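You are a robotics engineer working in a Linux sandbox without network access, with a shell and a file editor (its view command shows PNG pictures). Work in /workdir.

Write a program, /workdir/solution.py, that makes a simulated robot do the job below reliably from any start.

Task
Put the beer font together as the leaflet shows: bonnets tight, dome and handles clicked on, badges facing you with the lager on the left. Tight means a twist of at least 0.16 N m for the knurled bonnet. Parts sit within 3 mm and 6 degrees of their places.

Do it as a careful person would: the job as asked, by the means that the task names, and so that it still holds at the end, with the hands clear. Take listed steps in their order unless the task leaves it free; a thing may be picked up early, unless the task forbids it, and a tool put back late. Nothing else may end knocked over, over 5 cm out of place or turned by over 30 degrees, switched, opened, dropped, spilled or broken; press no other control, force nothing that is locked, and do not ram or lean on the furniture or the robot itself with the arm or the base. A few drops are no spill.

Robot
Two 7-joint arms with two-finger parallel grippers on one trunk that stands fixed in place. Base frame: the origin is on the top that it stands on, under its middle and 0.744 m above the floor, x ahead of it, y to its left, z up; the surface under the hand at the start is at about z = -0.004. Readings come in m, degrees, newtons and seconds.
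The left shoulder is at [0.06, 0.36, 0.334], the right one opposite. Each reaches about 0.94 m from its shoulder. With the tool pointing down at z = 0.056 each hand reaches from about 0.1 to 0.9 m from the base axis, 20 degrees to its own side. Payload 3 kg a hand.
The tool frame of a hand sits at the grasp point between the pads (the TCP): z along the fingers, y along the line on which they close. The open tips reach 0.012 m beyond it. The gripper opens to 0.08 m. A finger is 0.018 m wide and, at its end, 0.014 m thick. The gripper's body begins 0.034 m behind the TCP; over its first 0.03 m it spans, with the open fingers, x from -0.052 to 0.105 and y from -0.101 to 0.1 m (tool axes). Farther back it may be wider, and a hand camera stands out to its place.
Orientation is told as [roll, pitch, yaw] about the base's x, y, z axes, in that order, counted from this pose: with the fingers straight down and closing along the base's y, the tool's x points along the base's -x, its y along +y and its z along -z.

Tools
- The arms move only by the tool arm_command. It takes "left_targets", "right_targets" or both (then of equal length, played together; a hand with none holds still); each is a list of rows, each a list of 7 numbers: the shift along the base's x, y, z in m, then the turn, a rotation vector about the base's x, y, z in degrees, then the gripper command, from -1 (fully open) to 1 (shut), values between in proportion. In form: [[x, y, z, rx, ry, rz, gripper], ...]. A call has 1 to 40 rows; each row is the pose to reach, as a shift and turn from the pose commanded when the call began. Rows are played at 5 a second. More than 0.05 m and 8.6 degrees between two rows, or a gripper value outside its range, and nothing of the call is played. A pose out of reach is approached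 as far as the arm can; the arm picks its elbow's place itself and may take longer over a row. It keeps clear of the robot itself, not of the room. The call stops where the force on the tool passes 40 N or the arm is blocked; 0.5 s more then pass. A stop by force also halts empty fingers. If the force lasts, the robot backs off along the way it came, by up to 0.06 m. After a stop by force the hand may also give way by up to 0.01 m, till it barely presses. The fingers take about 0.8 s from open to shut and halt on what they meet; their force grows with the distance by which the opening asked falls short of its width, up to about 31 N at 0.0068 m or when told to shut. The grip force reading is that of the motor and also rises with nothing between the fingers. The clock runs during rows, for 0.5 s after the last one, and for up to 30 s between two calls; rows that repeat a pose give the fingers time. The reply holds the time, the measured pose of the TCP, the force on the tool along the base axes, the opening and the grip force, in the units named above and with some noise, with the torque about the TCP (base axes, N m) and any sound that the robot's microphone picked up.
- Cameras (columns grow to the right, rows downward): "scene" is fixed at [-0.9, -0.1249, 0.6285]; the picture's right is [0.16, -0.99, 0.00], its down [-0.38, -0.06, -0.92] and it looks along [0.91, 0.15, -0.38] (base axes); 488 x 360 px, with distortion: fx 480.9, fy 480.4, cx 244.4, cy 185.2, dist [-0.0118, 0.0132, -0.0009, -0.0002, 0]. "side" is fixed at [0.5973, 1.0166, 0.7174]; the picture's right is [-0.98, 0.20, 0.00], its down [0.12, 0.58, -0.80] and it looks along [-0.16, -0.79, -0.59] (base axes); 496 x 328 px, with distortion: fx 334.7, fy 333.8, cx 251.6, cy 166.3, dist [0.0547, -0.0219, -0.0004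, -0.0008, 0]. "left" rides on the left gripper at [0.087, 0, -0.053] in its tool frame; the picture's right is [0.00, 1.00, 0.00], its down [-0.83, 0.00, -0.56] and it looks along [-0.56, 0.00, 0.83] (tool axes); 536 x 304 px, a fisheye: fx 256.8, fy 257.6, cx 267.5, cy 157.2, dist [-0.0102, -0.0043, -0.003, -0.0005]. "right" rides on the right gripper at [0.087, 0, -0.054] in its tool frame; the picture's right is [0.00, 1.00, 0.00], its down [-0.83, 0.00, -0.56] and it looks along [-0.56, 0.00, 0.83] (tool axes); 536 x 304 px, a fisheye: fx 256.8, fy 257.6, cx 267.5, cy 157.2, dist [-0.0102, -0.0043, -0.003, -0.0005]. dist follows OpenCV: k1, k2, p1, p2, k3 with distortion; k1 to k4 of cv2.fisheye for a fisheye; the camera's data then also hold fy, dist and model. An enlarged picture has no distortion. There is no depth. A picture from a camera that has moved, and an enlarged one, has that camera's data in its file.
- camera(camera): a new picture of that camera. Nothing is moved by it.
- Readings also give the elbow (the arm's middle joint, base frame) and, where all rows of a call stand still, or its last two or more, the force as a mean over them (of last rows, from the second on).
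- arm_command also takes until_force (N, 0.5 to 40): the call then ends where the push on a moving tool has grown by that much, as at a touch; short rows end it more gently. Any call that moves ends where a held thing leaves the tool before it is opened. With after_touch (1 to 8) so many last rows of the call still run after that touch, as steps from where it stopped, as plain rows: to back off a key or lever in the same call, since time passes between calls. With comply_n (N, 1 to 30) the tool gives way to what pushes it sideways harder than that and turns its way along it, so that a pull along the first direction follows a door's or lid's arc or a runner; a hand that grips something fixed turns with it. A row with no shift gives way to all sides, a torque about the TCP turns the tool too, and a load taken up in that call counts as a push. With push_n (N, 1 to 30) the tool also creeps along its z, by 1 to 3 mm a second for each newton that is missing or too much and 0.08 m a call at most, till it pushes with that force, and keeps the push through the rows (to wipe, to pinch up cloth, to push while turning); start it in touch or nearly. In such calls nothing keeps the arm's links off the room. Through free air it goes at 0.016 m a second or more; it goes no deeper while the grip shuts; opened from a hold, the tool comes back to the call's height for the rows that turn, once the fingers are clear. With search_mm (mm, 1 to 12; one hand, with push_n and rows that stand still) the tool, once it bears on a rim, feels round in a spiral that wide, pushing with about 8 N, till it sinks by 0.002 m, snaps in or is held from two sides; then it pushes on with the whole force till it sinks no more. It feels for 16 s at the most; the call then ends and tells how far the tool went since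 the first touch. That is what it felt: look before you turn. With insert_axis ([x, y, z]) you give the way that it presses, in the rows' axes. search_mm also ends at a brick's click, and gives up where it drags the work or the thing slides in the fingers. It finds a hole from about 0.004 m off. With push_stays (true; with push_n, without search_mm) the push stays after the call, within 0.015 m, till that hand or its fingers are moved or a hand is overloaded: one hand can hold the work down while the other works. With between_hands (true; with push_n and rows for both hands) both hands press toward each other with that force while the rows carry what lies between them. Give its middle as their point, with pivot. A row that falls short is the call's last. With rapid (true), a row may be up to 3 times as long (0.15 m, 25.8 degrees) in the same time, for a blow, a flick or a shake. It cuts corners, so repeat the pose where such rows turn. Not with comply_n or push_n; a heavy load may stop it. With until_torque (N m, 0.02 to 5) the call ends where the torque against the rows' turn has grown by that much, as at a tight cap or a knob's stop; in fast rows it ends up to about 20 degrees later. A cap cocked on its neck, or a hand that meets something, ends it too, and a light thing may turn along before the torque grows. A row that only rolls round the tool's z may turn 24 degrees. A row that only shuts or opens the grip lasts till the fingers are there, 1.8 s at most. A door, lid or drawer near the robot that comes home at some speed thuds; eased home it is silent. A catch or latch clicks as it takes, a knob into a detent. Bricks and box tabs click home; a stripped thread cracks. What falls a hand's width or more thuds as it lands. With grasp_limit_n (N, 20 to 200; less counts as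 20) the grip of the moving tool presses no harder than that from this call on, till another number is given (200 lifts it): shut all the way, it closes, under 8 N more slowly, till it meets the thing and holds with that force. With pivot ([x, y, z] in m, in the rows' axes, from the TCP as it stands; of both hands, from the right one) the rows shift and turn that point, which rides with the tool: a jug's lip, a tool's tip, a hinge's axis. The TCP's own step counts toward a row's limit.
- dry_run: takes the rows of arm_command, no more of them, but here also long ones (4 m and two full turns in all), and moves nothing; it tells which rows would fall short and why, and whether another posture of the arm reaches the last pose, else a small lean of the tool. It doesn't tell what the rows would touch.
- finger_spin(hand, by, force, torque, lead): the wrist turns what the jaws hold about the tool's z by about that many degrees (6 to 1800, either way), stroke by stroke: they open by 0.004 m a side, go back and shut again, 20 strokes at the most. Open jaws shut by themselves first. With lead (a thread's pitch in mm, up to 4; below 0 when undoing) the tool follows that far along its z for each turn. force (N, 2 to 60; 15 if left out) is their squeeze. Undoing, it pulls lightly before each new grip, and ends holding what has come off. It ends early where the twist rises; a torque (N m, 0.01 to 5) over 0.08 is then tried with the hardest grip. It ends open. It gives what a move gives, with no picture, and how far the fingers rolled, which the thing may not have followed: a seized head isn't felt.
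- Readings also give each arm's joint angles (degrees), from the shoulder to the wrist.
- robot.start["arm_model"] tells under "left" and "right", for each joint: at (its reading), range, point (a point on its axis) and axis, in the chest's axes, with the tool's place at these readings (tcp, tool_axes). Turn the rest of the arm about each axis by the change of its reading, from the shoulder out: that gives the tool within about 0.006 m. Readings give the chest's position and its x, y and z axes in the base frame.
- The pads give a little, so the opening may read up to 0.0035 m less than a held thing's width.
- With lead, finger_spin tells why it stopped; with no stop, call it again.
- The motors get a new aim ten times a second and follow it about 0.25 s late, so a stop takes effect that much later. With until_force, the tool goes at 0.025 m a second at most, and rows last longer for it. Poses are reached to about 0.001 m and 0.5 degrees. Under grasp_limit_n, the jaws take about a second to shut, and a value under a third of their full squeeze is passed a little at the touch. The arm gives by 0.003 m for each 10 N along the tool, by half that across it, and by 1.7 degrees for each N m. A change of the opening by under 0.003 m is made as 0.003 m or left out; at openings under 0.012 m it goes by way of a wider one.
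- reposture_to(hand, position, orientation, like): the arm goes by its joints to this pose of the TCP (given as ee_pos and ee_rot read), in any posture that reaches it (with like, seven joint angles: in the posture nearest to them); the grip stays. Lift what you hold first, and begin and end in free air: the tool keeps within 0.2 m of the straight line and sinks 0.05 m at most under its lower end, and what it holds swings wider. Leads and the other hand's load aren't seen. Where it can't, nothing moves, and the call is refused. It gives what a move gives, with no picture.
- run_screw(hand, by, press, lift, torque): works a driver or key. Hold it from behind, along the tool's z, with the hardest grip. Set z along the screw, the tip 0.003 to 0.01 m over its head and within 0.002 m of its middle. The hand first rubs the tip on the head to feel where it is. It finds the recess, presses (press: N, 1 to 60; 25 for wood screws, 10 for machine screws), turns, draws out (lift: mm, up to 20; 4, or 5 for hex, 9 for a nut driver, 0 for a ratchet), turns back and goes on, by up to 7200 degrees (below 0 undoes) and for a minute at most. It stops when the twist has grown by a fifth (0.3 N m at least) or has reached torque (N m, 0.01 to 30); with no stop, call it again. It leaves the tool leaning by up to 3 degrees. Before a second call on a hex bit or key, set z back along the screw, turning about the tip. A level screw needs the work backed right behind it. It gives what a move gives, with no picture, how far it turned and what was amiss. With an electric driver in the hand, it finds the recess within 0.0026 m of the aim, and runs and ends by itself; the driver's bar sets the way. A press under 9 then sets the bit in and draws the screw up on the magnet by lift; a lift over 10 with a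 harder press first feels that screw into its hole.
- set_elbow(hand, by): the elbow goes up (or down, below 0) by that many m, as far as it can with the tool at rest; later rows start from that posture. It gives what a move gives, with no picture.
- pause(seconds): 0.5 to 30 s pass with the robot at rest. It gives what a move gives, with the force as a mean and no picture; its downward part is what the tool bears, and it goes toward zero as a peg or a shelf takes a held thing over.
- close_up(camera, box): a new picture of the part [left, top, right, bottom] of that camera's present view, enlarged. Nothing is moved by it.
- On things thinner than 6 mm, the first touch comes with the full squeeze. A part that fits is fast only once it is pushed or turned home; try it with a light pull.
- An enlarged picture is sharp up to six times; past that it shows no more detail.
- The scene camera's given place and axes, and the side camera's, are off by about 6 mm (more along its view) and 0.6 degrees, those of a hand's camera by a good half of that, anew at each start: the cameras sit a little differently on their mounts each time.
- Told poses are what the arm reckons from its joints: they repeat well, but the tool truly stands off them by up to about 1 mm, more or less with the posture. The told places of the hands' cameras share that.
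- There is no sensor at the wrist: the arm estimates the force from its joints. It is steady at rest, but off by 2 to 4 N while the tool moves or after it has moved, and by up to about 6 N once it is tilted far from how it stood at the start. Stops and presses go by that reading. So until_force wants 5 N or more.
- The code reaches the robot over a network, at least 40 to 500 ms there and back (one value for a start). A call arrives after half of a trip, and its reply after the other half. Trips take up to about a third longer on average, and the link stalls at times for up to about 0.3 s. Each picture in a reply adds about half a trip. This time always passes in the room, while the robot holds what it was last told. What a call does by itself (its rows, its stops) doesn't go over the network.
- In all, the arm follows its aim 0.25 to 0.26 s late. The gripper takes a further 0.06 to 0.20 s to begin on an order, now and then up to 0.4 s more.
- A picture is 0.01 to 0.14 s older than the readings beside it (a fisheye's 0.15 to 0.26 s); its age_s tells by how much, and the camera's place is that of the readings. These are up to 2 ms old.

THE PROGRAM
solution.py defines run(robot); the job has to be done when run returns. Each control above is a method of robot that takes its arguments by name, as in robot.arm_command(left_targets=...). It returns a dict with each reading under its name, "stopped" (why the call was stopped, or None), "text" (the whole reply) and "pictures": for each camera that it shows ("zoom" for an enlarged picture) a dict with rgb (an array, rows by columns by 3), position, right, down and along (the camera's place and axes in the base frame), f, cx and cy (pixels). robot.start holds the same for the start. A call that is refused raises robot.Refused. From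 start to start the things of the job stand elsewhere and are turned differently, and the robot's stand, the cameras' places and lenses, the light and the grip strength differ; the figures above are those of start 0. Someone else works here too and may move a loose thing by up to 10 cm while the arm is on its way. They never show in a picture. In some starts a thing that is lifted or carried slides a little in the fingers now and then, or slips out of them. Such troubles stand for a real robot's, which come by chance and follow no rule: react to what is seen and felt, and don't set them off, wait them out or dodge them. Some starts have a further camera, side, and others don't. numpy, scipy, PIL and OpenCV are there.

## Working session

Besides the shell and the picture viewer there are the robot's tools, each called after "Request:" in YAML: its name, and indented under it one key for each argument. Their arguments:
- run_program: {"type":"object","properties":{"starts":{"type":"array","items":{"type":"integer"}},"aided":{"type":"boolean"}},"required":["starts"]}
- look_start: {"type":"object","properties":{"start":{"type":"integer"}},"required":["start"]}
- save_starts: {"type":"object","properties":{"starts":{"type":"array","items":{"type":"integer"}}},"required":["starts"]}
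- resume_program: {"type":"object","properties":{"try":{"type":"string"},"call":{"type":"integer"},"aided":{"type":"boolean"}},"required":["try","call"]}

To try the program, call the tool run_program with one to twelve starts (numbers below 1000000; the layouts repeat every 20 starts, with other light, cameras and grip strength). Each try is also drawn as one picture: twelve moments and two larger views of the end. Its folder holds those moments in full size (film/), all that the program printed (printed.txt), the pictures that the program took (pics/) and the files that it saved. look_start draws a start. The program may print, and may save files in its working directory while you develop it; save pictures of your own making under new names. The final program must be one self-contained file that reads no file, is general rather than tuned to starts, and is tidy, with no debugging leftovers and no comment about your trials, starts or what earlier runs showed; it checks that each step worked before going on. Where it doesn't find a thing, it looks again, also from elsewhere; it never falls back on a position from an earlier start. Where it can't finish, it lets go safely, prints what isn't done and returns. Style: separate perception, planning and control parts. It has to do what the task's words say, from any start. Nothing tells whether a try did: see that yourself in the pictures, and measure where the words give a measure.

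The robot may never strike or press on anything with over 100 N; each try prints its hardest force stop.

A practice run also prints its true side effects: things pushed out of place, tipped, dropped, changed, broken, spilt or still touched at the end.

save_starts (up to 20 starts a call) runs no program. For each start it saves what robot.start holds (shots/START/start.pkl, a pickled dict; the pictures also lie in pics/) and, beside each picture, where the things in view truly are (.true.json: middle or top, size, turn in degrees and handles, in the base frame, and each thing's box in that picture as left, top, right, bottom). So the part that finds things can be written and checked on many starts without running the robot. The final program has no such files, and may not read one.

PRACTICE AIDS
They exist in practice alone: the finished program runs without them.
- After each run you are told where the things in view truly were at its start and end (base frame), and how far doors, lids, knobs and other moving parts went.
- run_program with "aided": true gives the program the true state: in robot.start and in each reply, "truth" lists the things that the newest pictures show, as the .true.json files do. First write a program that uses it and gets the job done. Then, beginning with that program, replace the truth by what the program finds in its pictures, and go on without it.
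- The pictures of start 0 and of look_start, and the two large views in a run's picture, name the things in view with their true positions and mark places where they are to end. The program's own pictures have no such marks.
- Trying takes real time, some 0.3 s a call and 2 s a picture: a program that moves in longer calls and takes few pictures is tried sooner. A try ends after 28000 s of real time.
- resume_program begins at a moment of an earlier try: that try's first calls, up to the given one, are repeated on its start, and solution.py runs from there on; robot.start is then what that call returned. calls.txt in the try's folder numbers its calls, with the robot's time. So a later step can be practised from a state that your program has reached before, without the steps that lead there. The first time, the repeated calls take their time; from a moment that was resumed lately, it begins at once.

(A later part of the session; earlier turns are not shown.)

View /workdir/v/a.png

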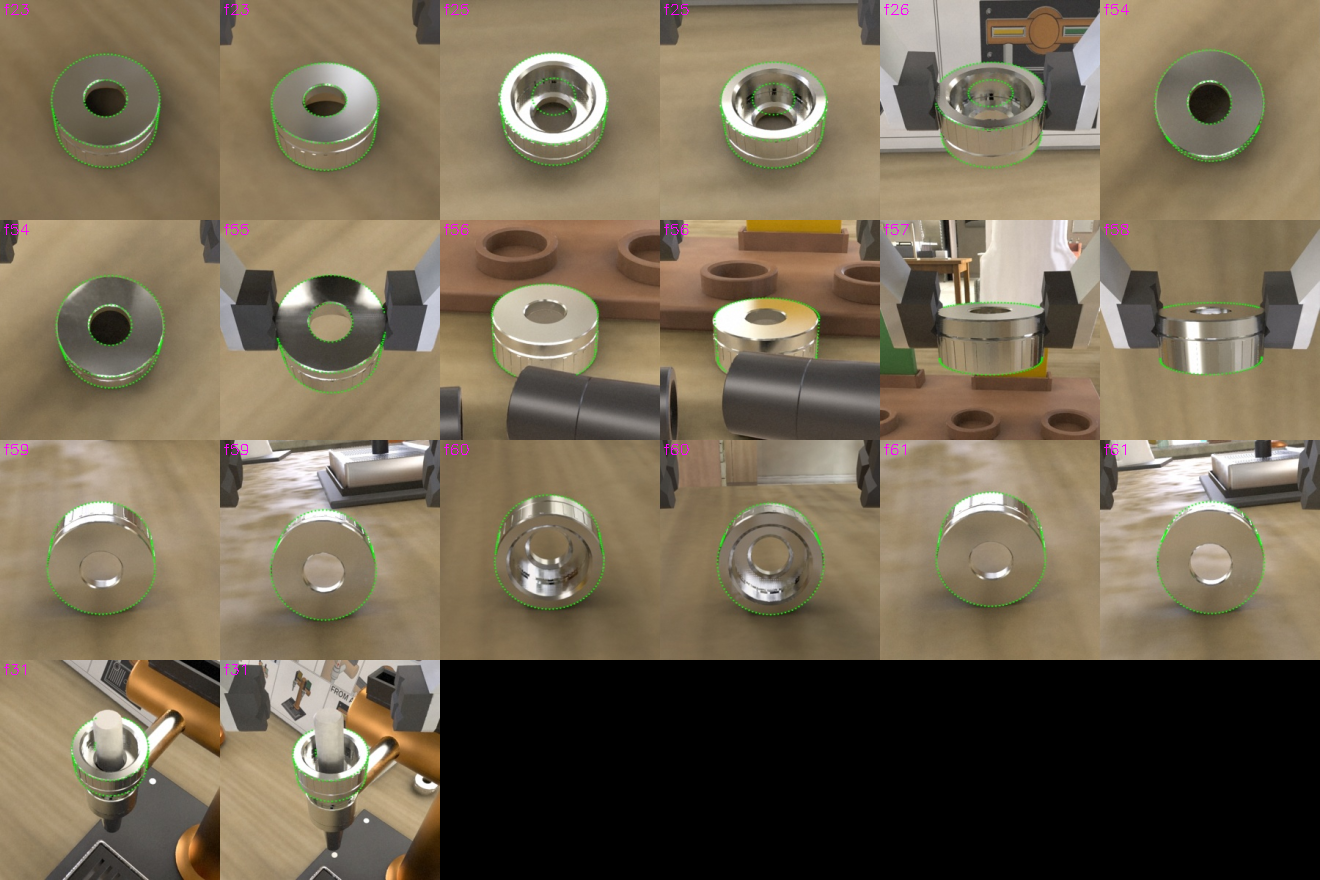

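```bash
cd /workdir; ps aux | grep -c t45; ls -la /tmp/t45*; cat src/a_head.py src/b_solids.py src/c_parts.py
```

```text
2
-rw-r--r-- 1 agent agent 0 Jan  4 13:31 /tmp/t45.txt
"""Assembles the beer font in the order of its leaflet.

The file has five parts: geometry, shapes, perception, planning and control, then the job.
Lengths are in metres and angles in degrees, but for the shapes, which are drawn in millimetres.
"""
import contextlib
import copy
import functools
import itertools
import math
from typing import NamedTuple

import cv2
import numpy as np
from scipy.linalg import block_diag
from scipy.sparse.csgraph import dijkstra
from scipy.spatial.distance import cdist
from scipy.spatial.transform import Rotation

MM = 0.001
UP = np.array([0.0, 0.0, 1.0])
DOWNWARD = np.diag([-1.0, 1, -1, 1])
CHANCE = np.random.default_rng(0)


# ======================================================================================
# Geometry
# ======================================================================================

def shift(x, y=None, z=None):
    """A pure translation, as a 4 x 4 pose."""
    pose = np.eye(4)
    pose[:3, 3] = x if y is None else (x, y, z)
    return pose


def turn(axis, degrees):
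    """A pure rotation about a named or given axis, as a 4 x 4 pose."""
    if isinstance(axis, str):
        axis = np.eye(3)["xyz".index(axis)]
    pose = np.eye(4)
    pose[:3, :3] = cv2.Rodrigues(unit(np.asarray(axis, float)) * math.radians(degrees))[0]
    return pose


def inverse(pose):
    result = np.eye(4)
    result[:3, :3] = pose[:3, :3].T
    result[:3, 3] = -pose[:3, :3].T @ pose[:3, 3]
    return result


def apply(pose, points):
    return np.asarray(points, float) @ pose[:3, :3].T + pose[:3, 3]


def length(vectors):
    return np.linalg.norm(vectors, axis=-1)


def unit(vectors):
    return vectors / np.maximum(length(vectors), 1e-12)[..., None]


def nudged(pose, step):
    """The pose shifted by step[:3] and turned about its own origin by step[3:6] (radians)."""
    result = pose.copy()
    result[:3, :3] = cv2.Rodrigues(np.array(step[3:6], float))[0] @ pose[:3, :3]
    result[:3, 3] += step[:3]
    return result


def difference(start, end):
    """The step for which nudged(start, step) is end."""
    spin = Rotation.from_matrix(end[:3, :3] @ start[:3, :3].T).as_rotvec()
    return np.concatenate([end[:3, 3] - start[:3, 3], spin])


def angle_between(a, b):
    return math.degrees(math.acos(np.clip(unit(a) @ unit(b), -1, 1)))


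def heading(vector):
    return math.degrees(math.atan2(vector[1], vector[0]))


def wrapped(degrees):
    return (degrees + 180) % 360 - 180


def lattice(*axes):
    """Every combination of the given values, one to a row."""
    return np.stack(np.meshgrid(*axes, indexing="ij"), -1).reshape(-1, len(axes)).astype(float)


def span(reach, step):
    """Evenly spaced values from -reach to reach, zero among them."""
    count = int(round(reach / step))
    return np.arange(-count, count + 1) * step


# ======================================================================================
# Shapes
# ======================================================================================

def line_points(a, b, spacing):
    """Points along a straight edge, with the edge's direction at each."""
    count = int(round(length(b - a) / spacing))
    points = a + ((np.arange(count) + 0.5) / max(count, 1))[:, None] * (b - a)
    return points, np.tile(unit(b - a), (count, 1))


class Lathe:
    """A body of revolution about z, from (radius, height) pairs. Rings are visible creases."""

    def __init__(self, profile, rings=(), pose=None, outlined=True):
        self.profile = np.array(profile, float)
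        self.rings = rings
        self.pose = np.eye(4) if pose is None else pose
        self.into = np.linalg.inv(self.pose)
        self.outlined = outlined
        self.cones = [(*a, *b) for a, b in zip(self.profile, self.profile[1:]) if b[1] > a[1]]

    @staticmethod
    def circle(radius, height, spacing):
        angles = np.linspace(0, 2 * math.pi, max(12, int(2 * math.pi * radius / spacing)), False)
        outward = np.stack([np.cos(angles), np.sin(angles), 0 * angles], 1)
        return outward * radius + height * UP, np.cross(UP, outward), outward

    def edges(self, eye, spacing):
        """Yields the points and directions of the edges that may show from the eye."""
        for radius, height in self.rings:
            yield self.circle(radius, height, spacing)[:2]
        if not self.outlined:
            return
        closed = np.vstack([[0, self.profile[0, 1]], self.profile, [0, self.profile[-1, 1]]])
        for before, corner, after in zip(closed, closed[1:], closed[2:]):
            if corner[0] > 0 and tuple(corner) not in self.rings:
                points, along, outward = self.circle(*corner, spacing)
                faces = [((outward * side[1] - UP * side[0]) * (eye - points)).sum(1) > 0
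                         for side in (corner - before, after - corner)]
                yield points[faces[0] != faces[1]], along[faces[0] != faces[1]]
        for r0, z0, r1, z1 in self.cones:
            cosine = (r0 + (r1 - r0) * (eye[2] - z0) / (z1 - z0)) / max(length(eye[:2]), 1e-6)
            for sign in (-1, 1) if abs(cosine) < 1 else ():
                angle = math.atan2(eye[1], eye[0]) + sign * math.acos(cosine)
                outward = np.array([math.cos(angle), math.sin(angle), 0])
                yield line_points(outward * r0 + UP * z0, outward * r1 + UP * z1, spacing)

    def hides(self, points, eye, skin):
        """Which points have this body, grown by skin, between them and the eye."""
        hidden = np.zeros(len(points), bool)
        ray = eye - points
        rise = np.where(np.abs(ray[:, 2]) < 1e-9, 1e-9, ray[:, 2])
        for r0, z0, r1, z1 in self.cones:
            ends = (np.array([[z0 - skin], [z1 + skin]]) - points[:, 2]) / rise
            first, last = np.maximum(ends.min(0), 0), np.minimum(ends.max(0), 1)
            slope = (r1 - r0) / (z1 - z0)
            radius, growth = r0 + skin + slope * (points[:, 2] - z0), slope * rise
            a = (ray[:, :2] ** 2).sum(1) - growth ** 2
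            b = (ray[:, :2] * points[:, :2]).sum(1) - radius * growth
            c = (points[:, :2] ** 2).sum(1) - radius ** 2
            for t in (first, last, np.clip(-b / np.maximum(a, 1e-9), first, last)):
                hidden |= (first < last) & (a * t * t + 2 * b * t + c < 0)
        return hidden

    def distance(self, points):
        radius, height = length(points[:, :2]), points[:, 2]
        nearest = np.full(len(points), np.inf)
        for r0, z0, r1, z1 in self.cones:
            level = np.clip(height, z0, z1)
            aside = np.maximum(radius - r0 - (r1 - r0) * (level - z0) / (z1 - z0), 0)
            nearest = np.minimum(nearest, np.hypot(aside, height - level))
        return nearest

    def corners(self):
        radius = self.profile[:, 0].max()
        return lattice((-radius, radius), (-radius, radius), self.profile[[0, -1], 1])

    def surface(self, spacing):
        levels = [np.linspace((r0, z0), (r1, z1), int((z1 - z0) / spacing) + 2)
                  for r0, z0, r1, z1 in self.cones]
        return np.vstack([self.circle(*level, spacing)[0]
                          for level in np.unique(np.vstack(levels), axis=0)])


class Block:
    """A box between two values on each axis. With rim, the edges of its top always show."""

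    def __init__(self, xs, ys, zs, rim=False, pose=None, outlined=True):
        self.bounds = np.sort(np.array([xs, ys, zs], float), 1).T
        self.rim = rim
        self.pose = np.eye(4) if pose is None else pose
        self.into = inverse(self.pose)
        self.outlined = outlined

    def edges(self, eye, spacing):
        facing = np.array([eye < self.bounds[0], eye > self.bounds[1]])
        for (along, u, v), i, j in itertools.product(((0, 1, 2), (1, 0, 2), (2, 0, 1)),
                                                     (0, 1), (0, 1)):
            on_rim = self.rim and along != 2 and j == 1
            if on_rim or (self.outlined and facing[i, u] != facing[j, v]):
                ends = self.bounds.copy()
                ends[:, u], ends[:, v] = self.bounds[i, u], self.bounds[j, v]
                yield line_points(ends[0], ends[1], spacing)

    def hides(self, points, eye, skin):
        ray = eye - points
        grown = self.bounds + np.array([[-skin], [skin]])
        ends = (grown[:, None] - points) / np.where(np.abs(ray) < 1e-9, 1e-9, ray)
        return np.maximum(ends.min(0).max(1), 0) < np.minimum(ends.max(0).min(1), 1)

    def distance(self, points):
        return length(points - np.clip(points, *self.bounds))

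    def corners(self):
        return lattice(*self.bounds.T)

    def surface(self, spacing):
        points = lattice(*(np.linspace(a, b, int((b - a) / spacing) + 2) for a, b in self.bounds.T))
        return points[(points[:, None] == self.bounds).any((1, 2))]


class Lines:
    """Straight edges that show on a body, each given by its two ends. They take up no room."""

    def __init__(self, ends):
        self.ends = np.array(ends, float)
        self.pose = self.into = np.eye(4)

    def edges(self, eye, spacing):
        return [line_points(a, b, spacing) for a, b in self.ends]

    def hides(self, points, eye, skin):
        return np.zeros(len(points), bool)

    def distance(self, points):
        return np.full(len(points), np.inf)

    def corners(self):
        return self.ends.reshape(-1, 3)

    def surface(self, spacing):
        return self.corners()


def placed(solid, pose):
    """A copy of a solid, moved by a pose."""
    result = copy.copy(solid)
    result.pose, result.into = pose @ solid.pose, solid.into @ inverse(pose)
    return result


class Thing:
    """A list of solids at a pose in the room and at some scale."""

    def __init__(self, kind, solids, pose, scale=1.0):
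        self.kind, self.solids, self.pose, self.scale = kind, solids, pose, scale

    @property
    def origin(self):
        return self.pose[:3, 3]

    @property
    def axis(self):
        return self.pose[:3, 2]

    def at(self, pose, scale=None):
        return Thing(self.kind, self.solids, pose, scale or self.scale)

    def point(self, *drawn):
        """Where points of the drawing lie in the room."""
        drawn = np.array(drawn[0] if len(drawn) == 1 else drawn, float)
        return apply(self.pose, drawn * self.scale * MM)

    def frame(self, x, y, z):
        return self.pose @ shift(np.array([x, y, z]) * self.scale * MM)

    def drawn(self, points):
        """Where points of the room lie in the drawing."""
        return apply(inverse(self.pose), points) / (self.scale * MM)

    def corners(self):
        return self.point(np.vstack([apply(s.pose, s.corners()) for s in self.solids]))

    def surface(self, spacing):
        return self.point(np.vstack([apply(s.pose, s.surface(spacing / MM)) for s in self.solids]))

    def ball(self):
        """The middle and radius of a ball that holds the thing."""
        corners = self.corners()
        middle = (corners.min(0) + corners.max(0)) / 2
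        return middle, length(corners - middle).max()

    def distance(self, points):
        drawn = self.drawn(points)
        return np.min([s.distance(apply(s.into, drawn)) for s in self.solids],
                      0) * self.scale * MM

    def hides(self, points, eye, skin=-0.1):
        drawn, eye = self.drawn(points), self.drawn(eye)
        return np.any([s.hides(apply(s.into, drawn), apply(s.into, eye), skin)
                       for s in self.solids], 0)

    def outline(self, eye, spacing, others=()):
        """The points and directions of the edges that show from the eye."""
        points, along = [np.zeros((0, 3))], [np.zeros((0, 3))]
        for solid in self.solids:
            for edge in solid.edges(apply(solid.into, self.drawn(eye)), spacing / MM):
                points.append(self.point(apply(solid.pose, edge[0])))
                along.append(edge[1] @ (self.pose @ solid.pose)[:3, :3].T)
        points, along = np.vstack(points), np.vstack(along)
        hidden = self.hides(points, eye)
        for other in others:
            hidden |= other.hides(points, eye, skin=0.5)
        return points[~hidden], along[~hidden]


# The font stands on the origin of its drawing. Its taps point along -x, and +y is on the left.
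SIDES = {"left": 1, "right": -1}
PLATE_TOP, RACK_TOP, COLUMN_TOP, SLOT_TOP, TAP_TOP = 6.2, 9.5, 234.0, 222.0, 211.7
TRAY_X, TAP_X, TAP_Y = -105.0, -75.0, 62.0
LEAFLET_LEAN = 30


def walls(x, y, thickness, height, pose=None, outlined=False):
    """Four walls whose outer faces lie so far from their middle."""
    return [Block(xs, ys, (1, height), pose=pose, outlined=outlined) for side in (1, -1)
            for xs, ys in (((side * (x - thickness), side * x), (-y, y)),
                           ((-x, x), (side * (y - thickness), side * y)))]


def frame_shape(outlined):
    """The low frame on the font's plate in which the tray sits."""
    return walls(49, 94, 3, 11, shift(TRAY_X, 0, 0), outlined)


def tap_shape(pose=None):
    return Lathe([(5.5, 138), (8.4, 180), (14, 180), (14, 201.4), (12, 201.4), (12, TAP_TOP)],
                 [(12, TAP_TOP), (9.9, TAP_TOP), (14, 201.4)], pose)


def font_shape():
    solids = [Block((-165, 45), (-110, 110), (0.3, 4.5)),
              Block((-162, 42), (-107, 107), (4.5, PLATE_TOP), outlined=False),
              *frame_shape(False),
              Lathe([(36, 5), (36, 10), (25, 18), (25, COLUMN_TOP)],
                    [(25, COLUMN_TOP), (21.9, COLUMN_TOP)]),
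              Lathe([(17, -100), (19, -98), (19, 98), (17, 100)],
                    pose=shift(0, 0, 190) @ turn("x", 90))]
    for side in SIDES.values():
        solids += [Block((-7.6, 7.6), (side * 32.4, side * 91.6), (205, SLOT_TOP)),
                   tap_shape(shift(TAP_X, side * TAP_Y, 0)),
                   Lathe([(8, TAP_X), (8, 0)], pose=shift(0, side * TAP_Y, 190) @ turn("y", 90))]
        solids += [Lathe([(3.5, 5), (3.5, 6.4)], [(3.5, 6.4)], shift(x, side * 95, 0), False)
                   for x in (-35, 30)]
    return solids


def rack_shape():
    solids = [Block((-60, 60), (-115, 115), (0, RACK_TOP), rim=True)]
    solids += [Block((-42, -28), (y - 29, y + 29), (RACK_TOP, 22), outlined=False)
               for y in (-50, 50)]
    solids += [Lathe([(r, RACK_TOP), (r, 17)], [(r, 17), (r - 3.7, 17)], shift(35, y, 0))
               for r, y in ((15.8, 85), (15.8, 30), (13.2, -30), (13.2, -85))]
    return solids


def on_leaflet(ys, zs):
    """Points of the leaflet's leaning face, given from the middle of the dark plan on it."""
    return apply(turn("y", LEAFLET_LEAN) @ shift(-0.3, -135, 45), lattice([0], ys, zs))


def leaflet_shape():
    plan = on_leaflet((-34.5, 34.5), (-34, 34))
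    return [Block((0, 185), (-202, 202), (0, 1)),
            Block((0, 2), (-202, 202), (0, 293), pose=turn("y", LEAFLET_LEAN)),
            Block((148, 185), (-190, 190), (1, 248), outlined=False),
            Lines(plan[[(0, 1), (1, 3), (3, 2), (2, 0)], :])]


def tray_shape():
    corners = np.array([(45.3, 90.5), (-45.3, 90.5), (-45.3, -90.5), (45.3, -90.5)])
    rims = [[(*a, z), (*b, z)] for a, b in zip(corners, np.roll(corners, 1, 0)) for z in (0, 22.7)]
    ledges = [[(-42, y, 16), (42, y, 16)] for y in (-81.1, 81.1)]
    return [Block((-45, 45), (-90, 90), (0, 2), outlined=False), *walls(45, 90, 2.7, 22.5),
            Lines(rims + ledges)]


def grid_shape():
    slots = [[(-32, y, 3.5), (32, y, 3.5)] for y in np.outer((1, -1), 16.1 + 9.53 * np.arange(7)).flat]
    return [Block((-41, 41), (-86, 86), (0, 3.5)), Lathe([(8, 3.5), (8, 19.6)], [(8, 19.6)]),
            Lines(slots)]


def seal_shape(width=15.4):
    """A seal, which fingers can squeeze to a smaller width along y."""
    return [Lathe([(7.7, 0), (7.7, 9)], [(7.7, 9), (3.8, 9)], np.diag([1, width / 15.4, 1, 1]))]


class Kind:
    """What is known of a kind of thing.

    Its colour is a range each of redness, yellowness and brightness, and shows at the probes.
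    It is sought in steps of grain. Each rest is a way to lie on a level top, with the turn about
    the vertical after which it looks the same; the usual rests come first. With hollow, the middle
    of its top shows dark.
    """

    def __init__(self, solids, colour, probes, grain, rests, usual=1, hollow=False):
        self.solids, self.colour, self.probes = solids, colour, np.array(probes, float)
        self.grain, self.rests, self.usual, self.hollow = grain * MM, rests, usual, hollow


def upright(period=0):
    return np.eye(4), period


def lying(radius, middle, tilt=90):
    return shift(0, 0, radius) @ turn("y", tilt) @ shift(0, 0, -middle), 180


def upturned(height, period=0):
    return shift(0, 0, height) @ turn("y", 180), period


BLACK = ((-0.2, 0.2), (-0.25, 0.25), (0, 0.62))
DARK = ((-0.5, 1.0), (-0.5, 1.0), (0, 0.42))
WHITE = ((-0.15, 0.11), (-0.14, 0.19), (0.68, 9))
STEEL = ((-0.2, 0.15), (-0.2, 0.29), (0.38, 9))
RED = ((0.55, 9), (-0.7, 9), (0.3, 9))
COPPER = ((0.28, 1.1), (-0.05, 9), (0.4, 9))
YELLOW = ((0, 0.75), (0.5, 9), (0.65, 9))
GREEN = ((-9, -0.1), (0.15, 9), (0.25, 9))
BADGE = [Block((-4, 4), (-25.9, 25.9), (0, 57.8), rim=True)]

# Things are sought in this order, so that the plainer ones keep their places from the others.
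KINDS = {
    "plate": Kind([Block((-105, 105), (-110, 110), (0.3, 4.5))], BLACK,
                  lattice((0, -80, 80), (0, -80, 80), [5]), 8, [upright(90)]),
    "grid": Kind(grid_shape(), BLACK, lattice((0, -36, 36), (0, -80, 80), [3]), 6, [upright(180)]),
    "tray": Kind(tray_shape(), STEEL, lattice((0, -25, 25), (0, -65, 65), [8]), 6, [upright(180)]),
    "dome": Kind([Lathe([(20.5, 0), (20.5, 8.3), (26, 8.3), (26, 19.2), (20, 23), (11, 26.5),
                         (0, 28)], [(26, 19.2)])], COPPER,
                 lattice((0, -12, 12), (0, -12, 12), [20]), 3, [upright(), lying(26, 14), upturned(28)]),
    "lager badge": Kind(BADGE, YELLOW, lattice([0], (0, -20, 20), (50, 25)), 3,
                        [upright(180), lying(4, 29)]),
    "cider badge": Kind(BADGE, GREEN, lattice([0], (0, -20, 20), (50, 25)), 3,
                        [upright(180), lying(4, 29)]),
    "seal": Kind(seal_shape(), RED, lattice((4, -4), (4, -4), [9]), 1.6,
                 [upright(), lying(7.7, 4.5)]),
    "bonnet": Kind([Lathe([(17, 0), (17, 14.7)], [(17, 14.7), (6.8, 14.7)])], STEEL,
                   lattice((-8.5, 8.5), (-8.5, 8.5), [13]), 2.2,
                   [upright(), lying(17, 7.4), upturned(14.7)], hollow=True),
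    "piston": Kind([Lathe([(8, 0), (8, 15), (6, 15), (6, 48), (5.3, 50)], [(5.3, 50), (8, 15)])],
                   WHITE, lattice([0], [0], (25, 5, 14, 36, 46)), 2.6,
                   [upright(), lying(7.4, 25, 93.5), upturned(50)], 2),
    "handle": Kind([Lathe([(10.45, 0), (10.45, 18), (12.7, 65.4), (7.8, 71.8)], [(7.8, 71.8)])],
                   BLACK, lattice([0], [0], (36, 6, 20, 52, 65)), 2.8,
                   [upright(), lying(12.4, 36, 87), upturned(72)], 2),
}

# The hand is drawn in the tool frame.
HAND_BODY = [Block((-23, 23), (-101, 101), (-65, -34)), Block((-32, 32), (-101, 101), (-105, -65)),
             Block((-24, 24), (-90, 90), (-145, -105)), Block((-54, -23), (-18, 18), (-92, -50)),
             Block((32, 72), (-8, 8), (-112, -75)), Block((72, 112), (-16, 16), (-98, -64)),
             Block((72, 105), (-16, 16), (-64, -48))]
PAD_MIDDLE, PAD_HALF, PAD_GIVE = 3.2, 8.8, 2.4


def finger_shape(opening):
    half = opening / MM / 2
    return [Block((-x, x), (side * (half + inner), side * (half + outer)), zs)
            for side in (1, -1)
            for x, inner, outer, zs in ((PAD_HALF, 0, 14, (-5.6, 12)), (10, 6, 20, (-16, -5.6)),
                                        (10.5, 11, 27, (-34, -16)))]


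def pad_edges(opening, side):
    """The edges of a finger's pad that the hand's own camera sees."""
    ends = np.array([[(8.8, 9.1, -5), (8.8, 9.1, 8.5)], [(8.8, 0, -5.4), (8.8, 9, -5.4)],
                     [(8.8, 0, 9.9), (8.8, 8, 9.9)], [(-8, 8.1, -5.4), (8, 8.1, -5.4)],
                     [(-8.8, 0, -5.4), (-8.8, 7, -5.4)]]) + [0, opening / MM / 2, 0]
    return Lines(ends * [1, side, 1])


FEET = np.array([(60, 360, 0), (60, -360, 0)])


def stand_shape():
    """The fixed parts of the robot, in the base frame: its mast and the feet of its arms."""
    solids = [Lathe([(58, -12), (58, 60), (45, 60), (45, 95)], pose=shift(-15, 0, 0)),
              Block((-140, 62), (-32, 32), (88, 120)),
              Lathe([(27, 0), (27, 900)], pose=shift(-24, 0, 100) @ turn("y", -11))]
    for foot in map(shift, FEET):
        solids += [Block((-150, 97), (-93, 93), (-12, 1), pose=foot),
                   Block((-155, -20), (-92, 92), (0, 75), pose=foot),
                   Lathe([(82, 0), (74, 50), (60, 140), (58, 215)], pose=foot)]
    return solids


def berth_shape():
    """The room around the feet of the arms that the robot keeps its hands out of."""
    return [Lathe([(70, 18), (90, 24), (101, 34), (101, 152), (80, 168), (80, 215)], pose=shift(foot))
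            for foot in FEET]
```

```bash
cd /workdir; cat src/e_fit.py src/f_find.py
```

```text
def match(thing, views, offsets, tolerance, others=(), samples=400):
    """From 0 to 1, how well the views show the thing's edges, for each offset from its place."""
    middle, radius = thing.ball()
    sums, most = np.zeros((2, len(offsets))), 1
    for view in views:
        rows = np.flatnonzero(view.contains(view.project(middle + offsets),
                                            -0.4 * radius / view.pixel_size(middle)))
        if not len(rows):
            continue
        points, along = thing.outline(view.eye, max(1.3 * tolerance, radius / 16),
                                      [*others, *view.hand])
        if len(points):
            some = np.linspace(0, len(points) - 1, min(samples, len(points))).astype(int)
            for part in np.array_split(rows, len(rows) // 4000 + 1):
                sums[:, part] += view.agreement(points[some], along[some], offsets[part], tolerance)
            most = max(most, len(some))
    return sums[0] / (sums[1] + 0.2 * most)


def grade(thing, views, tolerance, others=()):
    """From 0 to 1, how well the views show the thing's edges. Its worst side counts for more."""
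    middle, radius = thing.ball()
    sums, most = np.zeros((2, 4)), 60
    for view in views:
        if not view.shows(middle, 0.4 * radius):
            continue
        points, along = thing.outline(view.eye, radius / 20, [*others, *view.hand])
        outward = np.cross(along, points - view.eye)
        outward *= np.sign((outward * (points - middle)).sum(1))[:, None]
        across = np.cross(unit(middle - view.eye), thing.pose[:3, 1])
        sides = np.round(np.arctan2(outward @ across, outward @ thing.pose[:3, 1]) * 2 / math.pi) % 4
        for side in np.unique(sides):
            sums[:, int(side)] += view.agreement(points[sides == side], along[sides == side],
                                                 np.zeros((1, 3)), tolerance)[:, 0]
        most = max(most, len(points))
    overall = sums[0].sum() / (sums[1].sum() + most * min(0.05 * len(views), 0.5))
    return 0.6 * overall + 0.4 * ((sums[0] + 4 * overall) / (sums[1] + 4)).min()


def grades(thing, views, others=()):
    """The thing's grades in close views, from the finest tolerance to a coarse one."""
    finest = 0.0003 + 0.003 * thing.ball()[1]
    return np.array([grade(thing, views, finest * times, others) for times in (1, 2, 4)])


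def best_match(guesses, views, offsets, tolerance, others=(), toll=0.0):
    """The guess, shifted by one of the offsets, that the views bear out best.

    The toll is taken off the score for each metre of the shift.
    """
    scores = np.array([match(guess, views, offsets, tolerance, others) for guess in guesses])
    guess, offset = np.unravel_index((scores - toll * length(offsets)).argmax(), scores.shape)
    return guesses[guess].at(shift(offsets[offset]) @ guesses[guess].pose)


def freedom(millimetres, degrees=0, percent=0.0, axes=DOWNWARD):
    """How far a thing may be from its guess: along and about the axes of a pose, and in size."""
    spread = np.diag([*np.broadcast_to(millimetres, 3) * MM,
                      *np.radians(np.broadcast_to(degrees, 3)), percent / 100])
    return block_diag(axes[:3, :3], axes[:3, :3], 1) @ spread


def edge_errors(thing, view, reach, others):
    """How far the thing's edges lie from those in a view.

    Returns the errors, their weights, the size of a pixel, and how the errors change with the
    thing's pose and size (7 columns) and with the camera's pose on its mount (6 columns).
    """
    points, along = view.outline(thing, thing.ball()[1] / 36, others)
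    if len(points) < 4:
        return None
    planes, weight = view.edge_planes(points, along, reach)
    lever, ray, axes = points - thing.origin, points - view.eye, view.pose[:3, :3]
    return ((ray * planes).sum(1), weight, np.full(len(ray), view.pixel_size(points.mean(0))),
            np.column_stack([planes, np.cross(lever, planes), (lever * planes).sum(1)]),
            -np.hstack([planes @ axes, np.cross(ray, planes) @ axes]))


def robust_step(errors, weight, pixel, effect, reach, state):
    """The step that best removes the errors, for unknowns that should each stay within 1 of 0."""
    step = np.zeros(len(state))
    for share in (1, 0.7, 0.5, 0.35, 0.25, 0.25):
        spread = np.maximum(share * reach, 0.6 * pixel)
        trust = 0.2 * weight / (spread * (1 + ((errors + effect @ step) / spread) ** 2)) ** 2
        step = np.linalg.solve(effect.T @ (effect * trust[:, None]) + np.eye(len(state)),
                               -effect.T @ (errors * trust) - state)
    return step


def fit(thing, views, spread, reaches, others=()):
    """The thing with its edges drawn onto those of the views, over shrinking reaches (mm)."""
    views = [view for view in views if view.shows(*thing.ball())]
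    state, scale = np.zeros(7), thing.scale
    for reach in np.array(reaches) * MM:
        terms = [edge_errors(thing, view, reach, others) for view in views]
        if not any(terms):
            break
        errors, weight, pixel, effect, _ = map(np.concatenate, zip(*filter(None, terms)))
        step = robust_step(errors, weight, pixel, effect @ spread, reach, state)
        state += step
        thing = thing.at(nudged(thing.pose, spread @ step), scale * (1 + spread[6] @ state))
    return thing


def pads_in(view):
    return Thing("pads", [pad_edges(view.opening, side) for side in (1, -1)], view.tool)


def finger_colours(view, side, depths, offsets):
    """The colours on a finger's flank, so far (mm) behind its pad's face, for each offset."""
    flank = lattice([PAD_HALF], side * (view.opening / MM / 2 + np.array(depths)), range(-4, 8))
    return 5.0 + sample(view.smooth, view.project(apply(view.tool, flank * MM) + offsets[:, None]))


def pad_match(view, side, offsets):
    """For each offset, how well a view shows the edges of a dark pad on a white finger."""
    white, dark = (finger_colours(view, side, depths, offsets) for depths in ((10, 12), (3, 8)))
    pad = Thing("pad", [pad_edges(view.opening, side)], view.tool)
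    return match(pad, [view], offsets, 0.0008) + 0.3 * np.log(white / dark).mean((1, 2))


def centre_camera(camera, views):
    """Sets a camera's place on its mount by a view of each of its fingers."""
    pads, axes, fingers = pads_in(views[0]), views[0].told[:3, :3], list(zip(views, (1, -1)))
    offsets = lattice(span(0.012, 0.0008), span(0.012, 0.0008), span(0.018, 0.0015)) @ axes.T
    offset = offsets[np.min([pad_match(*finger, offsets) for finger in fingers], 0).argmax()]
    offset = fit(pads.at(shift(offset) @ pads.pose), views, freedom(3), (1, 0.5)).origin - pads.origin
    camera.correction = shift(-offset @ axes)


def balance(camera, views, greys):
    """Sets a camera's colour cast by points that are known to be grey."""
    colours = np.vstack([view.colours(greys)[0] for view in views if view.camera is camera])
    if len(colours):
        cast = np.median(colours / colours.sum(1, keepdims=True), 0)
        camera.cast = cast / cast.max()


def calibrate(font, font_views, pad_views, reaches):
    """Fits the font's pose and size together with the cameras' poses on their mounts."""
    cameras = list(dict.fromkeys(view.camera for view in font_views))
    spread = block_diag(freedom(20, (0, 0, 10), 10), *[freedom(3, 0.5)[:6, :6]] * len(cameras))
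    state = np.zeros(len(spread))
    for reach in np.array(reaches) * MM:
        terms = []
        for view in font_views + pad_views:
            of_font = view in font_views
            found = (edge_errors(font, view, reach, ()) if of_font
                     else edge_errors(pads_in(view), view, 0.0006, ()))
            if found:
                effect = [found[3] * of_font] + [found[4] * (c is view.camera) for c in cameras]
                terms.append((found[0], found[1] * (1 if of_font else 5), found[2],
                              np.hstack(effect) @ spread))
        step = robust_step(*map(np.concatenate, zip(*terms)), reach, state)
        state += step
        step = spread @ step
        font = font.at(nudged(font.pose, step), font.scale * (1 + step[6]))
        for camera, change in zip(cameras, step[7:].reshape(-1, 6)):
            camera.correction = camera.correction @ nudged(np.eye(4), change)
    return font


def tint_share(views, points, colour):
    """For each point, the share of the views in which it has the colour."""
    if not len(points):
        return np.zeros(0)
    middle = points.mean(0)
    radius = length(points - middle).max() + 0.01
    hits, seen = sum((view.tinted(points, colour) for view in views if view.shows(middle, radius)),
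                     np.zeros((2, len(points))))
    return hits / (seen + np.clip(0.02 * len(views), 0.02, 0.4))


def merit(thing, views, tolerance, others):
    """From 0 to 1, how well edges and colour together bear a thing out."""
    kind = KINDS[thing.kind]
    tint = tint_share(views, thing.point(kind.probes), kind.colour).mean()
    return grade(thing, views, tolerance, others) * min(1, 0.3 + tint)


def resting(name, rest, scale):
    """A thing in one of its rests over the origin, in all the turns worth telling apart."""
    kind, (pose, period) = KINDS[name], rest
    pose = pose.copy()
    pose[:3, 3] *= scale * MM
    thing = Thing(name, kind.solids, pose, scale)
    count = math.ceil(math.radians(period) * thing.ball()[1] / (2.4 * kind.grain))
    return [thing.at(turn("z", yaw) @ pose) for yaw in np.linspace(0, period, count or 1, False)]


def sweep(name, rests, scale, views, spots, count):
    """The likeliest guesses for a thing that rests on one of the spots, so many for each region."""
    kind, scores, guesses = KINDS[name], [], []
    for rest in rests:
        turns = resting(name, rest, scale)
        probes = np.array([guess.point(kind.probes) for guess in turns])
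        height = probes[:, 0].mean(0)
        likely = spots[tint_share(views, spots + height, kind.colour) > 0.34]
        if kind.hollow and rest is kind.rests[0]:
            likely = likely[tint_share(views, likely + height * UP, DARK) > 0.34]
        cells = np.floor(likely[:, :2] / (0.12 if height[2] > 0.018 else 0.4)) @ [1, 100]
        for cell in np.unique(cells):
            here = likely[cells == cell]
            middle = here.mean(0)
            table = np.array([match(guess.at(shift(middle) @ guess.pose), views, here - middle,
                                    kind.grain, samples=32) for guess in turns])
            top = np.argsort(-table.max(0))[:1500]
            here, best, best_turn = here[top], table.max(0)[top], table.argmax(0)[top]
            points = here[:, None] + probes[best_turn]
            tint = tint_share(views, points.reshape(-1, 3), kind.colour).reshape(len(top), -1)
            best *= 0.2 + tint.mean(1)
            for _ in range(count):
                index = best.argmax()
                guess = turns[best_turn[index]]
                scores.append(best[index])
                guesses.append(guess.at(shift(here[index]) @ guess.pose))
                best[length(here - here[index]) < 5 * kind.grain] = -1
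    return [guesses[index] for index in np.argsort(scores)[::-1] if scores[index] > 0]


def is_round(thing):
    return isinstance(thing.solids[0], Lathe)


def is_badge(thing):
    return thing.kind.endswith("badge")


def is_lying(thing):
    return abs(thing.axis[2]) < 0.6


def spun(thing, axis, degrees):
    """The thing turned about an axis through its middle."""
    middle = thing.ball()[0]
    return thing.at(shift(middle) @ turn(axis, degrees) @ shift(-middle) @ thing.pose)


def levelled(thing):
    """The thing set truly upright, if it is nearly so."""
    lean = angle_between(thing.axis, UP)
    return spun(thing, np.cross(thing.axis, UP), lean * (lean < 8))


def print_contrast(badge, views):
    """How clearly the views show the disc that is printed near the top of a badge's face."""
    points = badge.point(lattice([-4], (0, -17, 17), (39, 41))).reshape(3, 2, 3)
    total, seen = sum((view.shade(points).sum(2) for view in views
                       if unit(badge.origin - view.eye) @ badge.pose[:3, 0] > 0.3), np.zeros((2, 3)))
    shades = total / (seen + 0.1) * (1 if badge.kind == "cider badge" else -1)
    return shades[0] - shades[1:].max()


def as_printed(badge, views):
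    """A badge turned so that its print is where the views show it, or else away from them."""
    ways = [badge, *(spun(badge, axis, 180) for axis in badge.pose[:3, 2::-1].T)]
    contrasts = [print_contrast(way, views) for way in ways]
    if max(contrasts) > 0.2:
        return ways[np.argmax(contrasts)]
    return max(ways[:2], key=lambda way: (views[-1].eye - way.origin) @ way.pose[:3, 0])


def framing(thing, margin):
    """Balls that between them hold a thing and a margin, each small enough for one picture."""
    middle, radius = thing.ball()
    if radius < 0.06:
        return [(middle, radius + margin)]
    return [(middle + along * radius * thing.pose[:3, 1], 0.55 * radius + margin)
            for along in (-0.55, 0.55)]


def home_in(thing, views, reach, finest, others, height=0.0):
    """Searches about a resting thing's place, from coarse to fine, then fits it to the views."""
    axes = [UP, thing.pose[:3, 1]] if is_lying(thing) else [UP] * (not is_round(thing))
    tolerance = reach / 6
    offsets = lattice(span(reach, tolerance), span(reach, tolerance), span(height, 0.003))
    while True:
        angle = math.degrees(2 * tolerance / thing.ball()[1])
        guesses = [thing] + [spun(thing, axis, sign * angle) for axis in axes for sign in (1, -1)]
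        thing = best_match(guesses, views, offsets, tolerance, others)
        if tolerance < finest * MM:
            break
        tolerance *= 0.6
        near = span(4 * tolerance, 0.8 * tolerance)
        offsets = lattice(near, near, span(min(height, tolerance), tolerance))
    tilt = 10 if is_lying(thing) else 1
    return fit(thing, views, freedom((5, 5, 2), (tilt, tilt, 10)),
               np.array([2.2, 1.6, 1, 1]) * finest, others)


def settle(guess, views, reach, finest, others, height=0.0):
    """Homes in on a guess, a lying one both ways round. Returns its merit and the fit."""
    fits = [home_in(spun(guess, UP, way), views, reach, finest, others, height)
            for way in ((0, 180) if is_lying(guess) and is_round(guess) else (0,))]
    return max(((merit(thing, views, 0.7 * finest * MM, others), thing) for thing in fits),
               key=lambda pair: pair[0])


def find_from_near(part, views, others):
    """A resting part as close views show it, with its grade. The later views must agree alone.

    Of fits that are about as good, it takes the one that has the part nearest to where it was.
    """
    level = levelled(part)
    fits = [home_in(part, views, 0.003, 0.4, others),
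            fit(level, views, freedom((5, 5, 2), (1, 1, 10)), (5, 3, 2, 1.2, 0.7, 0.4), others)]
    fits += [settle(level.at(shift(rise * UP) @ level.pose), views, 4 * KINDS[part.kind].grain, 0.4,
                    others)[1] for rise in span(0.005, 0.0025)]
    scores = np.array([[grades(seen, some, others) for some in (views, views[len(views) // 2:])]
                       for seen in fits]).min(1).mean(1)
    moved = length(np.array([seen.ball()[0] for seen in fits]) - part.ball()[0])
    best = (scores - 10 * np.minimum(moved, 0.008)).argmax()
    lying_badge = is_badge(part) and is_lying(part)
    return scores[best], as_printed(fits[best], views) if lying_badge else fits[best]


def find_in_hand(held, views):
    """A held part as the hand's own camera shows it, with its grade.

    It may have slid or swung between the pads, and the grid may have turned about its knob.
    The farther a fit has it from where it was, the better that fit has to be.
    """
    tool, play = views[0].tool, 20 * held.ball()[1]
    tolerance, down = max(0.7, play), unit(tool[:3, :3] @ (tool[2, :3] * [-1, 0, -1]))
    if held.kind == "seal":
        held = Thing("seal", seal_shape((views[0].opening / MM + PAD_GIVE) / held.scale),
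                     held.pose, held.scale)

    def search(thing, way, pivot, degrees):
        guesses = [thing.at(pivot @ turn("y", angle) @ inverse(pivot) @ thing.pose)
                   for angle in span(degrees, 3)]
        return best_match(guesses, views, np.outer(np.arange(-8, 17) * MM, way), tolerance * MM,
                          toll=5)

    slid = [search(held, way, held.pose @ turn("x", 90), 24 * (held.kind == "grid"))
            for way in (down, tool[:3, 2])]
    swung = [search(slid[0], down, tool, degrees) for degrees in (3, 48)]
    spread = freedom((0.6, 1, 1), (play, min(2 * play, 1.5), play), 1.5, tool)
    fits = [fit(guess, views, spread, (2 * tolerance, 1.2 * tolerance, 0.7, 0.4))
            for guess in (held, *slid, *swung)]
    moves = np.array([difference(held.pose, seen.pose) for seen in fits])
    doubts = 1 + 25 * length(moves[:, :3]) + 2.5 * np.abs(moves[:, 3:] @ tool[:3, 1])
    scores = np.array([grades(seen, views).mean() for seen in fits])
    best = (scores / doubts).argmax()
    return scores[best], fits[best]


def find_seated(part, views, others):
    """A part as it sits at or over its seat, with its grade."""
    offsets = lattice(span(0.004, 0.001), span(0.004, 0.001), np.arange(-2, 26) * MM)
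    fits = [fit(guess, views, freedom(2, 4), (2, 1.2, 0.7, 0.4), others)
            for guess in (part, best_match([part], views, offsets, 0.0008, others))]
    scores = [grade(thing, views, 0.0004, others) for thing in fits]
    return (scores[1], fits[1]) if scores[1] > scores[0] + 0.08 else (scores[0], fits[0])


def shows_seal(views, font, seat):
    """Whether the red of a seal shows in the mouth of a tap."""
    mouth = font.point(lattice(seat[0] + span(6, 1.5), seat[1] + span(6, 1.5), [TAP_TOP]))
    return tint_share(views, mouth, RED).mean() > 0.08


def find_font(views):
    """A first guess at the font, from its dark plate and then from its whole outline."""
    spots = lattice(np.arange(0, 0.75, 0.008), span(0.5, 0.008), [-0.005])
    guesses = [Thing("font", font_shape(), plate.pose @ turn("z", yaw + more)
                     @ shift(0.06 * scale, 0, 0), scale)
               for plate in sweep("plate", KINDS["plate"].rests, 1.0, views, spots, 2)[:2]
               for yaw, more, scale in lattice(range(0, 360, 90), (-2, 2), (0.96, 1.04))]
    near = span(0.016, 0.004)
    return best_match(guesses, views, lattice(near, near, span(0.008, 0.008)), 0.005)


def find_rack(font, views):
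    guess = Thing("rack", rack_shape(), font.pose, font.scale)
    offsets = lattice(span(0.1, 0.004), span(0.1, 0.004) - 0.27, [0]) @ font.pose[:3, :3].T
    return fit(best_match([guess], views, offsets, 0.003), views, freedom((5, 5, 0), (0, 0, 5)),
               (4, 3, 1.5))


def find_leaflet(font, views):
    """The leaflet, which faces much as the font does, by the dark plan on it and by its outline."""
    guess = Thing("leaflet", leaflet_shape(), font.pose)
    offsets = lattice(span(0.5, 0.007), span(0.7, 0.007), [0])

    def shade(ys):
        points = guess.point(on_leaflet(ys, (-24, -10, 5))) + offsets[:, None]
        total, seen = sum(view.shade(points) for view in views).sum(2)
        return total / (seen + 2)

    paper = np.min([shade([y]) for y in (-46, 46, 70, 160)], 0)
    contrast = np.minimum(paper - np.max([shade([y]) for y in span(28, 28)], 0), 0.6)
    likely = np.argsort(-contrast)[:400]
    plan, fits = guess.point(on_leaflet([0], [0]))[0], []
    for scale in 1.02 + span(0.09, 0.03):
        guesses = []
        for yaw in span(12, 2):
            tried = guess.at(font.pose @ turn("z", yaw), scale)
            moves = offsets[likely] + (plan - tried.point(on_leaflet([0], [0]))) * [1, 1, 0]
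            scores = match(tried, views, moves, 0.006) + 0.6 * contrast[likely]
            guesses.append((scores.max(), tried.at(shift(moves[scores.argmax()]) @ tried.pose)))
        fits.append(fit(max(guesses, key=lambda pair: pair[0])[1], views,
                        freedom((10, 10, 0), (0, 0, 3), 3), (8, 6, 4, 3)))
    return best_match(fits, views, np.zeros((1, 3)), 0.003)


class Scene:
    """Where everything is believed to be."""

    def __init__(self, font, views):
        self.font = font
        self.stand = Thing("stand", stand_shape(), np.eye(4))
        self.beyond = Thing("beyond", [Block((330, 900), (-900, 900), (0, 270))], font.pose)
        self.loose, self.fitted, self.leaflets = [], {}, []
        self.mislaid, self.disproved = [], []
        self.mask(views)
        self.rack = find_rack(font, views)
        self.leaflets.append(find_leaflet(font, views))
        self.ground = [corner for thing in (font, self.rack, *self.leaflets)
                       for corner in thing.corners()] + [(0.1, 0.4, 0), (0.1, -0.4, 0)]

    @property
    def table(self):
        return self.font.origin[2]

    def things(self, without=None):
        everything = [self.font, self.rack, self.stand, self.beyond, *self.leaflets,
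                      *self.fitted.values(), *self.loose]
        return [thing for thing in everything if thing is not without]

    def greys(self):
        """Points without colour, on the font's plate and on the leaflet's paper."""
        return np.vstack([self.font.point(lattice(span(30, 10), (-80, -60, 60, 80), [PLATE_TOP])),
                          self.leaflets[0].point(on_leaflet((-46, 46, 70, 160), span(30, 6)))])

    def disprove(self, part):
        """Notes that a part is to be sought anew, and that its place has misled once."""
        self.disproved.append(part)
        self.mislaid.append(part)

    def font_near(self, seat, views):
        """The font, placed by what close views show of it and its fittings around a seat."""
        fittings = [placed(solid, shift(step.seat)) for step, part in self.fitted.items()
                    if step.kind in ("piston", "bonnet") and step.seat != seat
                    for solid in part.solids]
        solids = [solid for solid in self.font.solids + fittings
                  if solid.distance(apply(solid.into, [seat]))[0] < 120]
        others = [part for step, part in self.fitted.items()
                  if step.kind not in ("seal", "piston", "bonnet") or step.seat == seat]
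        seen = fit(Thing("font", solids, self.font.pose, self.font.scale), views,
                   freedom(1.5, 0.05), (2.5, 1.5, 0.8, 0.5), others)
        return self.font.at(seen.pose)

    def near(self, thing, views):
        """The things that may hide some of this one in the views."""
        middle, radius = thing.ball()
        eyes = np.unique([view.eye.round(2) for view in views], axis=0)
        sight = np.linspace(middle, eyes, 30).reshape(-1, 3)
        return [other for other in self.things(thing)
                if other.distance(sight).min() < radius]

    def mask(self, views):
        """Leaves the tall fixed things, and the edges of the flat ones, out of views of the table."""
        tall = [Thing(thing.kind, [solid for solid in thing.solids
                                   if apply(solid.pose, solid.corners())[:, 2].max() > 20],
                      thing.pose, thing.scale) for thing in (self.font, self.stand)]
        plate = Thing("plate", self.font.solids[:1] + frame_shape(True), self.font.pose,
                      self.font.scale)
        aloft = [part for part in self.fitted.values() if part.origin[2] > self.table + 0.1]
        for view in views:
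            view.clear[:] = 1
            view.cover([*tall, *aloft, *self.leaflets, *view.hand])
            view.cover_edges([plate, self.stand])

    def within(self, spots):
        """Those spots that lie amid things seen to stand on the table, and so on the table."""
        hull = cv2.convexHull(np.array(self.ground)[:, :2].astype(np.float32))
        return spots[[cv2.pointPolygonTest(hull, tuple(spot[:2]), True) > 0.02 for spot in spots]]

    def beside(self, part, distance):
        """The loose parts of other kinds that come so near to this one, the nearest first."""
        gaps = {other: part.distance(other.surface(0.005)).min() for other in self.loose
                if other.kind != part.kind}
        return sorted((other for other in gaps if gaps[other] < distance), key=gaps.get)

    def spots(self, grain, around=None, radius=0.0):
        """Places on which a loose thing may rest, all over the table or around a point."""
        step = 1.25 * grain
        if around is None:
            spots = lattice(np.arange(-0.28, 0.8, step), span(0.7, step), [self.table])
        else:
            spots = lattice(around[0] + span(radius, step), around[1] + span(radius, step),
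                            [self.table])
        spots = spots[self.beyond.distance(spots) > 0.001]
        tops = {"font": PLATE_TOP, "rack": RACK_TOP, "tray": 2, "grid": 3.5}
        for base in self.things():
            if base.kind in tops:
                on = base.solids[0].distance(base.drawn(spots) * [1, 1, 0]) < 1
                spots[on, 2] = base.point(0, 0, tops[base.kind])[2]
        return spots

    def facing(self, badge, views):
        """A badge as it is printed. One that stands is taken to face as the font does."""
        if is_lying(badge):
            return as_printed(badge, views)
        return spun(badge, badge.axis, 180 * (badge.pose[:3, 0] @ self.font.pose[:3, 0] < 0))

    def seek(self, name, views, count, spots, any_rest=False):
        """Up to so many things of a kind that the views show, with their merits, the best first."""
        kind, taken, found = KINDS[name], self.things(), []

        def has_room(thing):
            return all((other.distance(thing.point(kind.probes)) < 0.0005).mean() < 0.4
                       and length(other.ball()[0] - thing.ball()[0]) > 0.01 for other in taken)

        for thing in taken:
            if thing.kind in (name, "grid") and thing in self.loose:
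                spots = spots[thing.distance(spots) > 0.004]
        guesses = sweep(name, kind.rests[:None if any_rest else kind.usual], self.font.scale,
                        views, spots, 6)
        guesses = sorted(itertools.islice(filter(has_room, guesses), 30),
                         key=lambda guess: -merit(guess, views, kind.grain, ()))
        fits = [settle(guess, views, 3 * kind.grain, 1.3, self.near(guess, views), 0.003)
                for guess in guesses[:3 + 3 * count]]
        fits = [(score * 0.75 ** sum(length(ghost.ball()[0] - thing.ball()[0]) < 0.015
                                     for ghost in self.disproved), thing) for score, thing in fits]
        for score, thing in sorted(fits, key=lambda pair: -pair[0]):
            if has_room(thing):
                found.append((score, self.facing(thing, views) if is_badge(thing) else thing))
                taken.append(thing)
        return found[:count]
```

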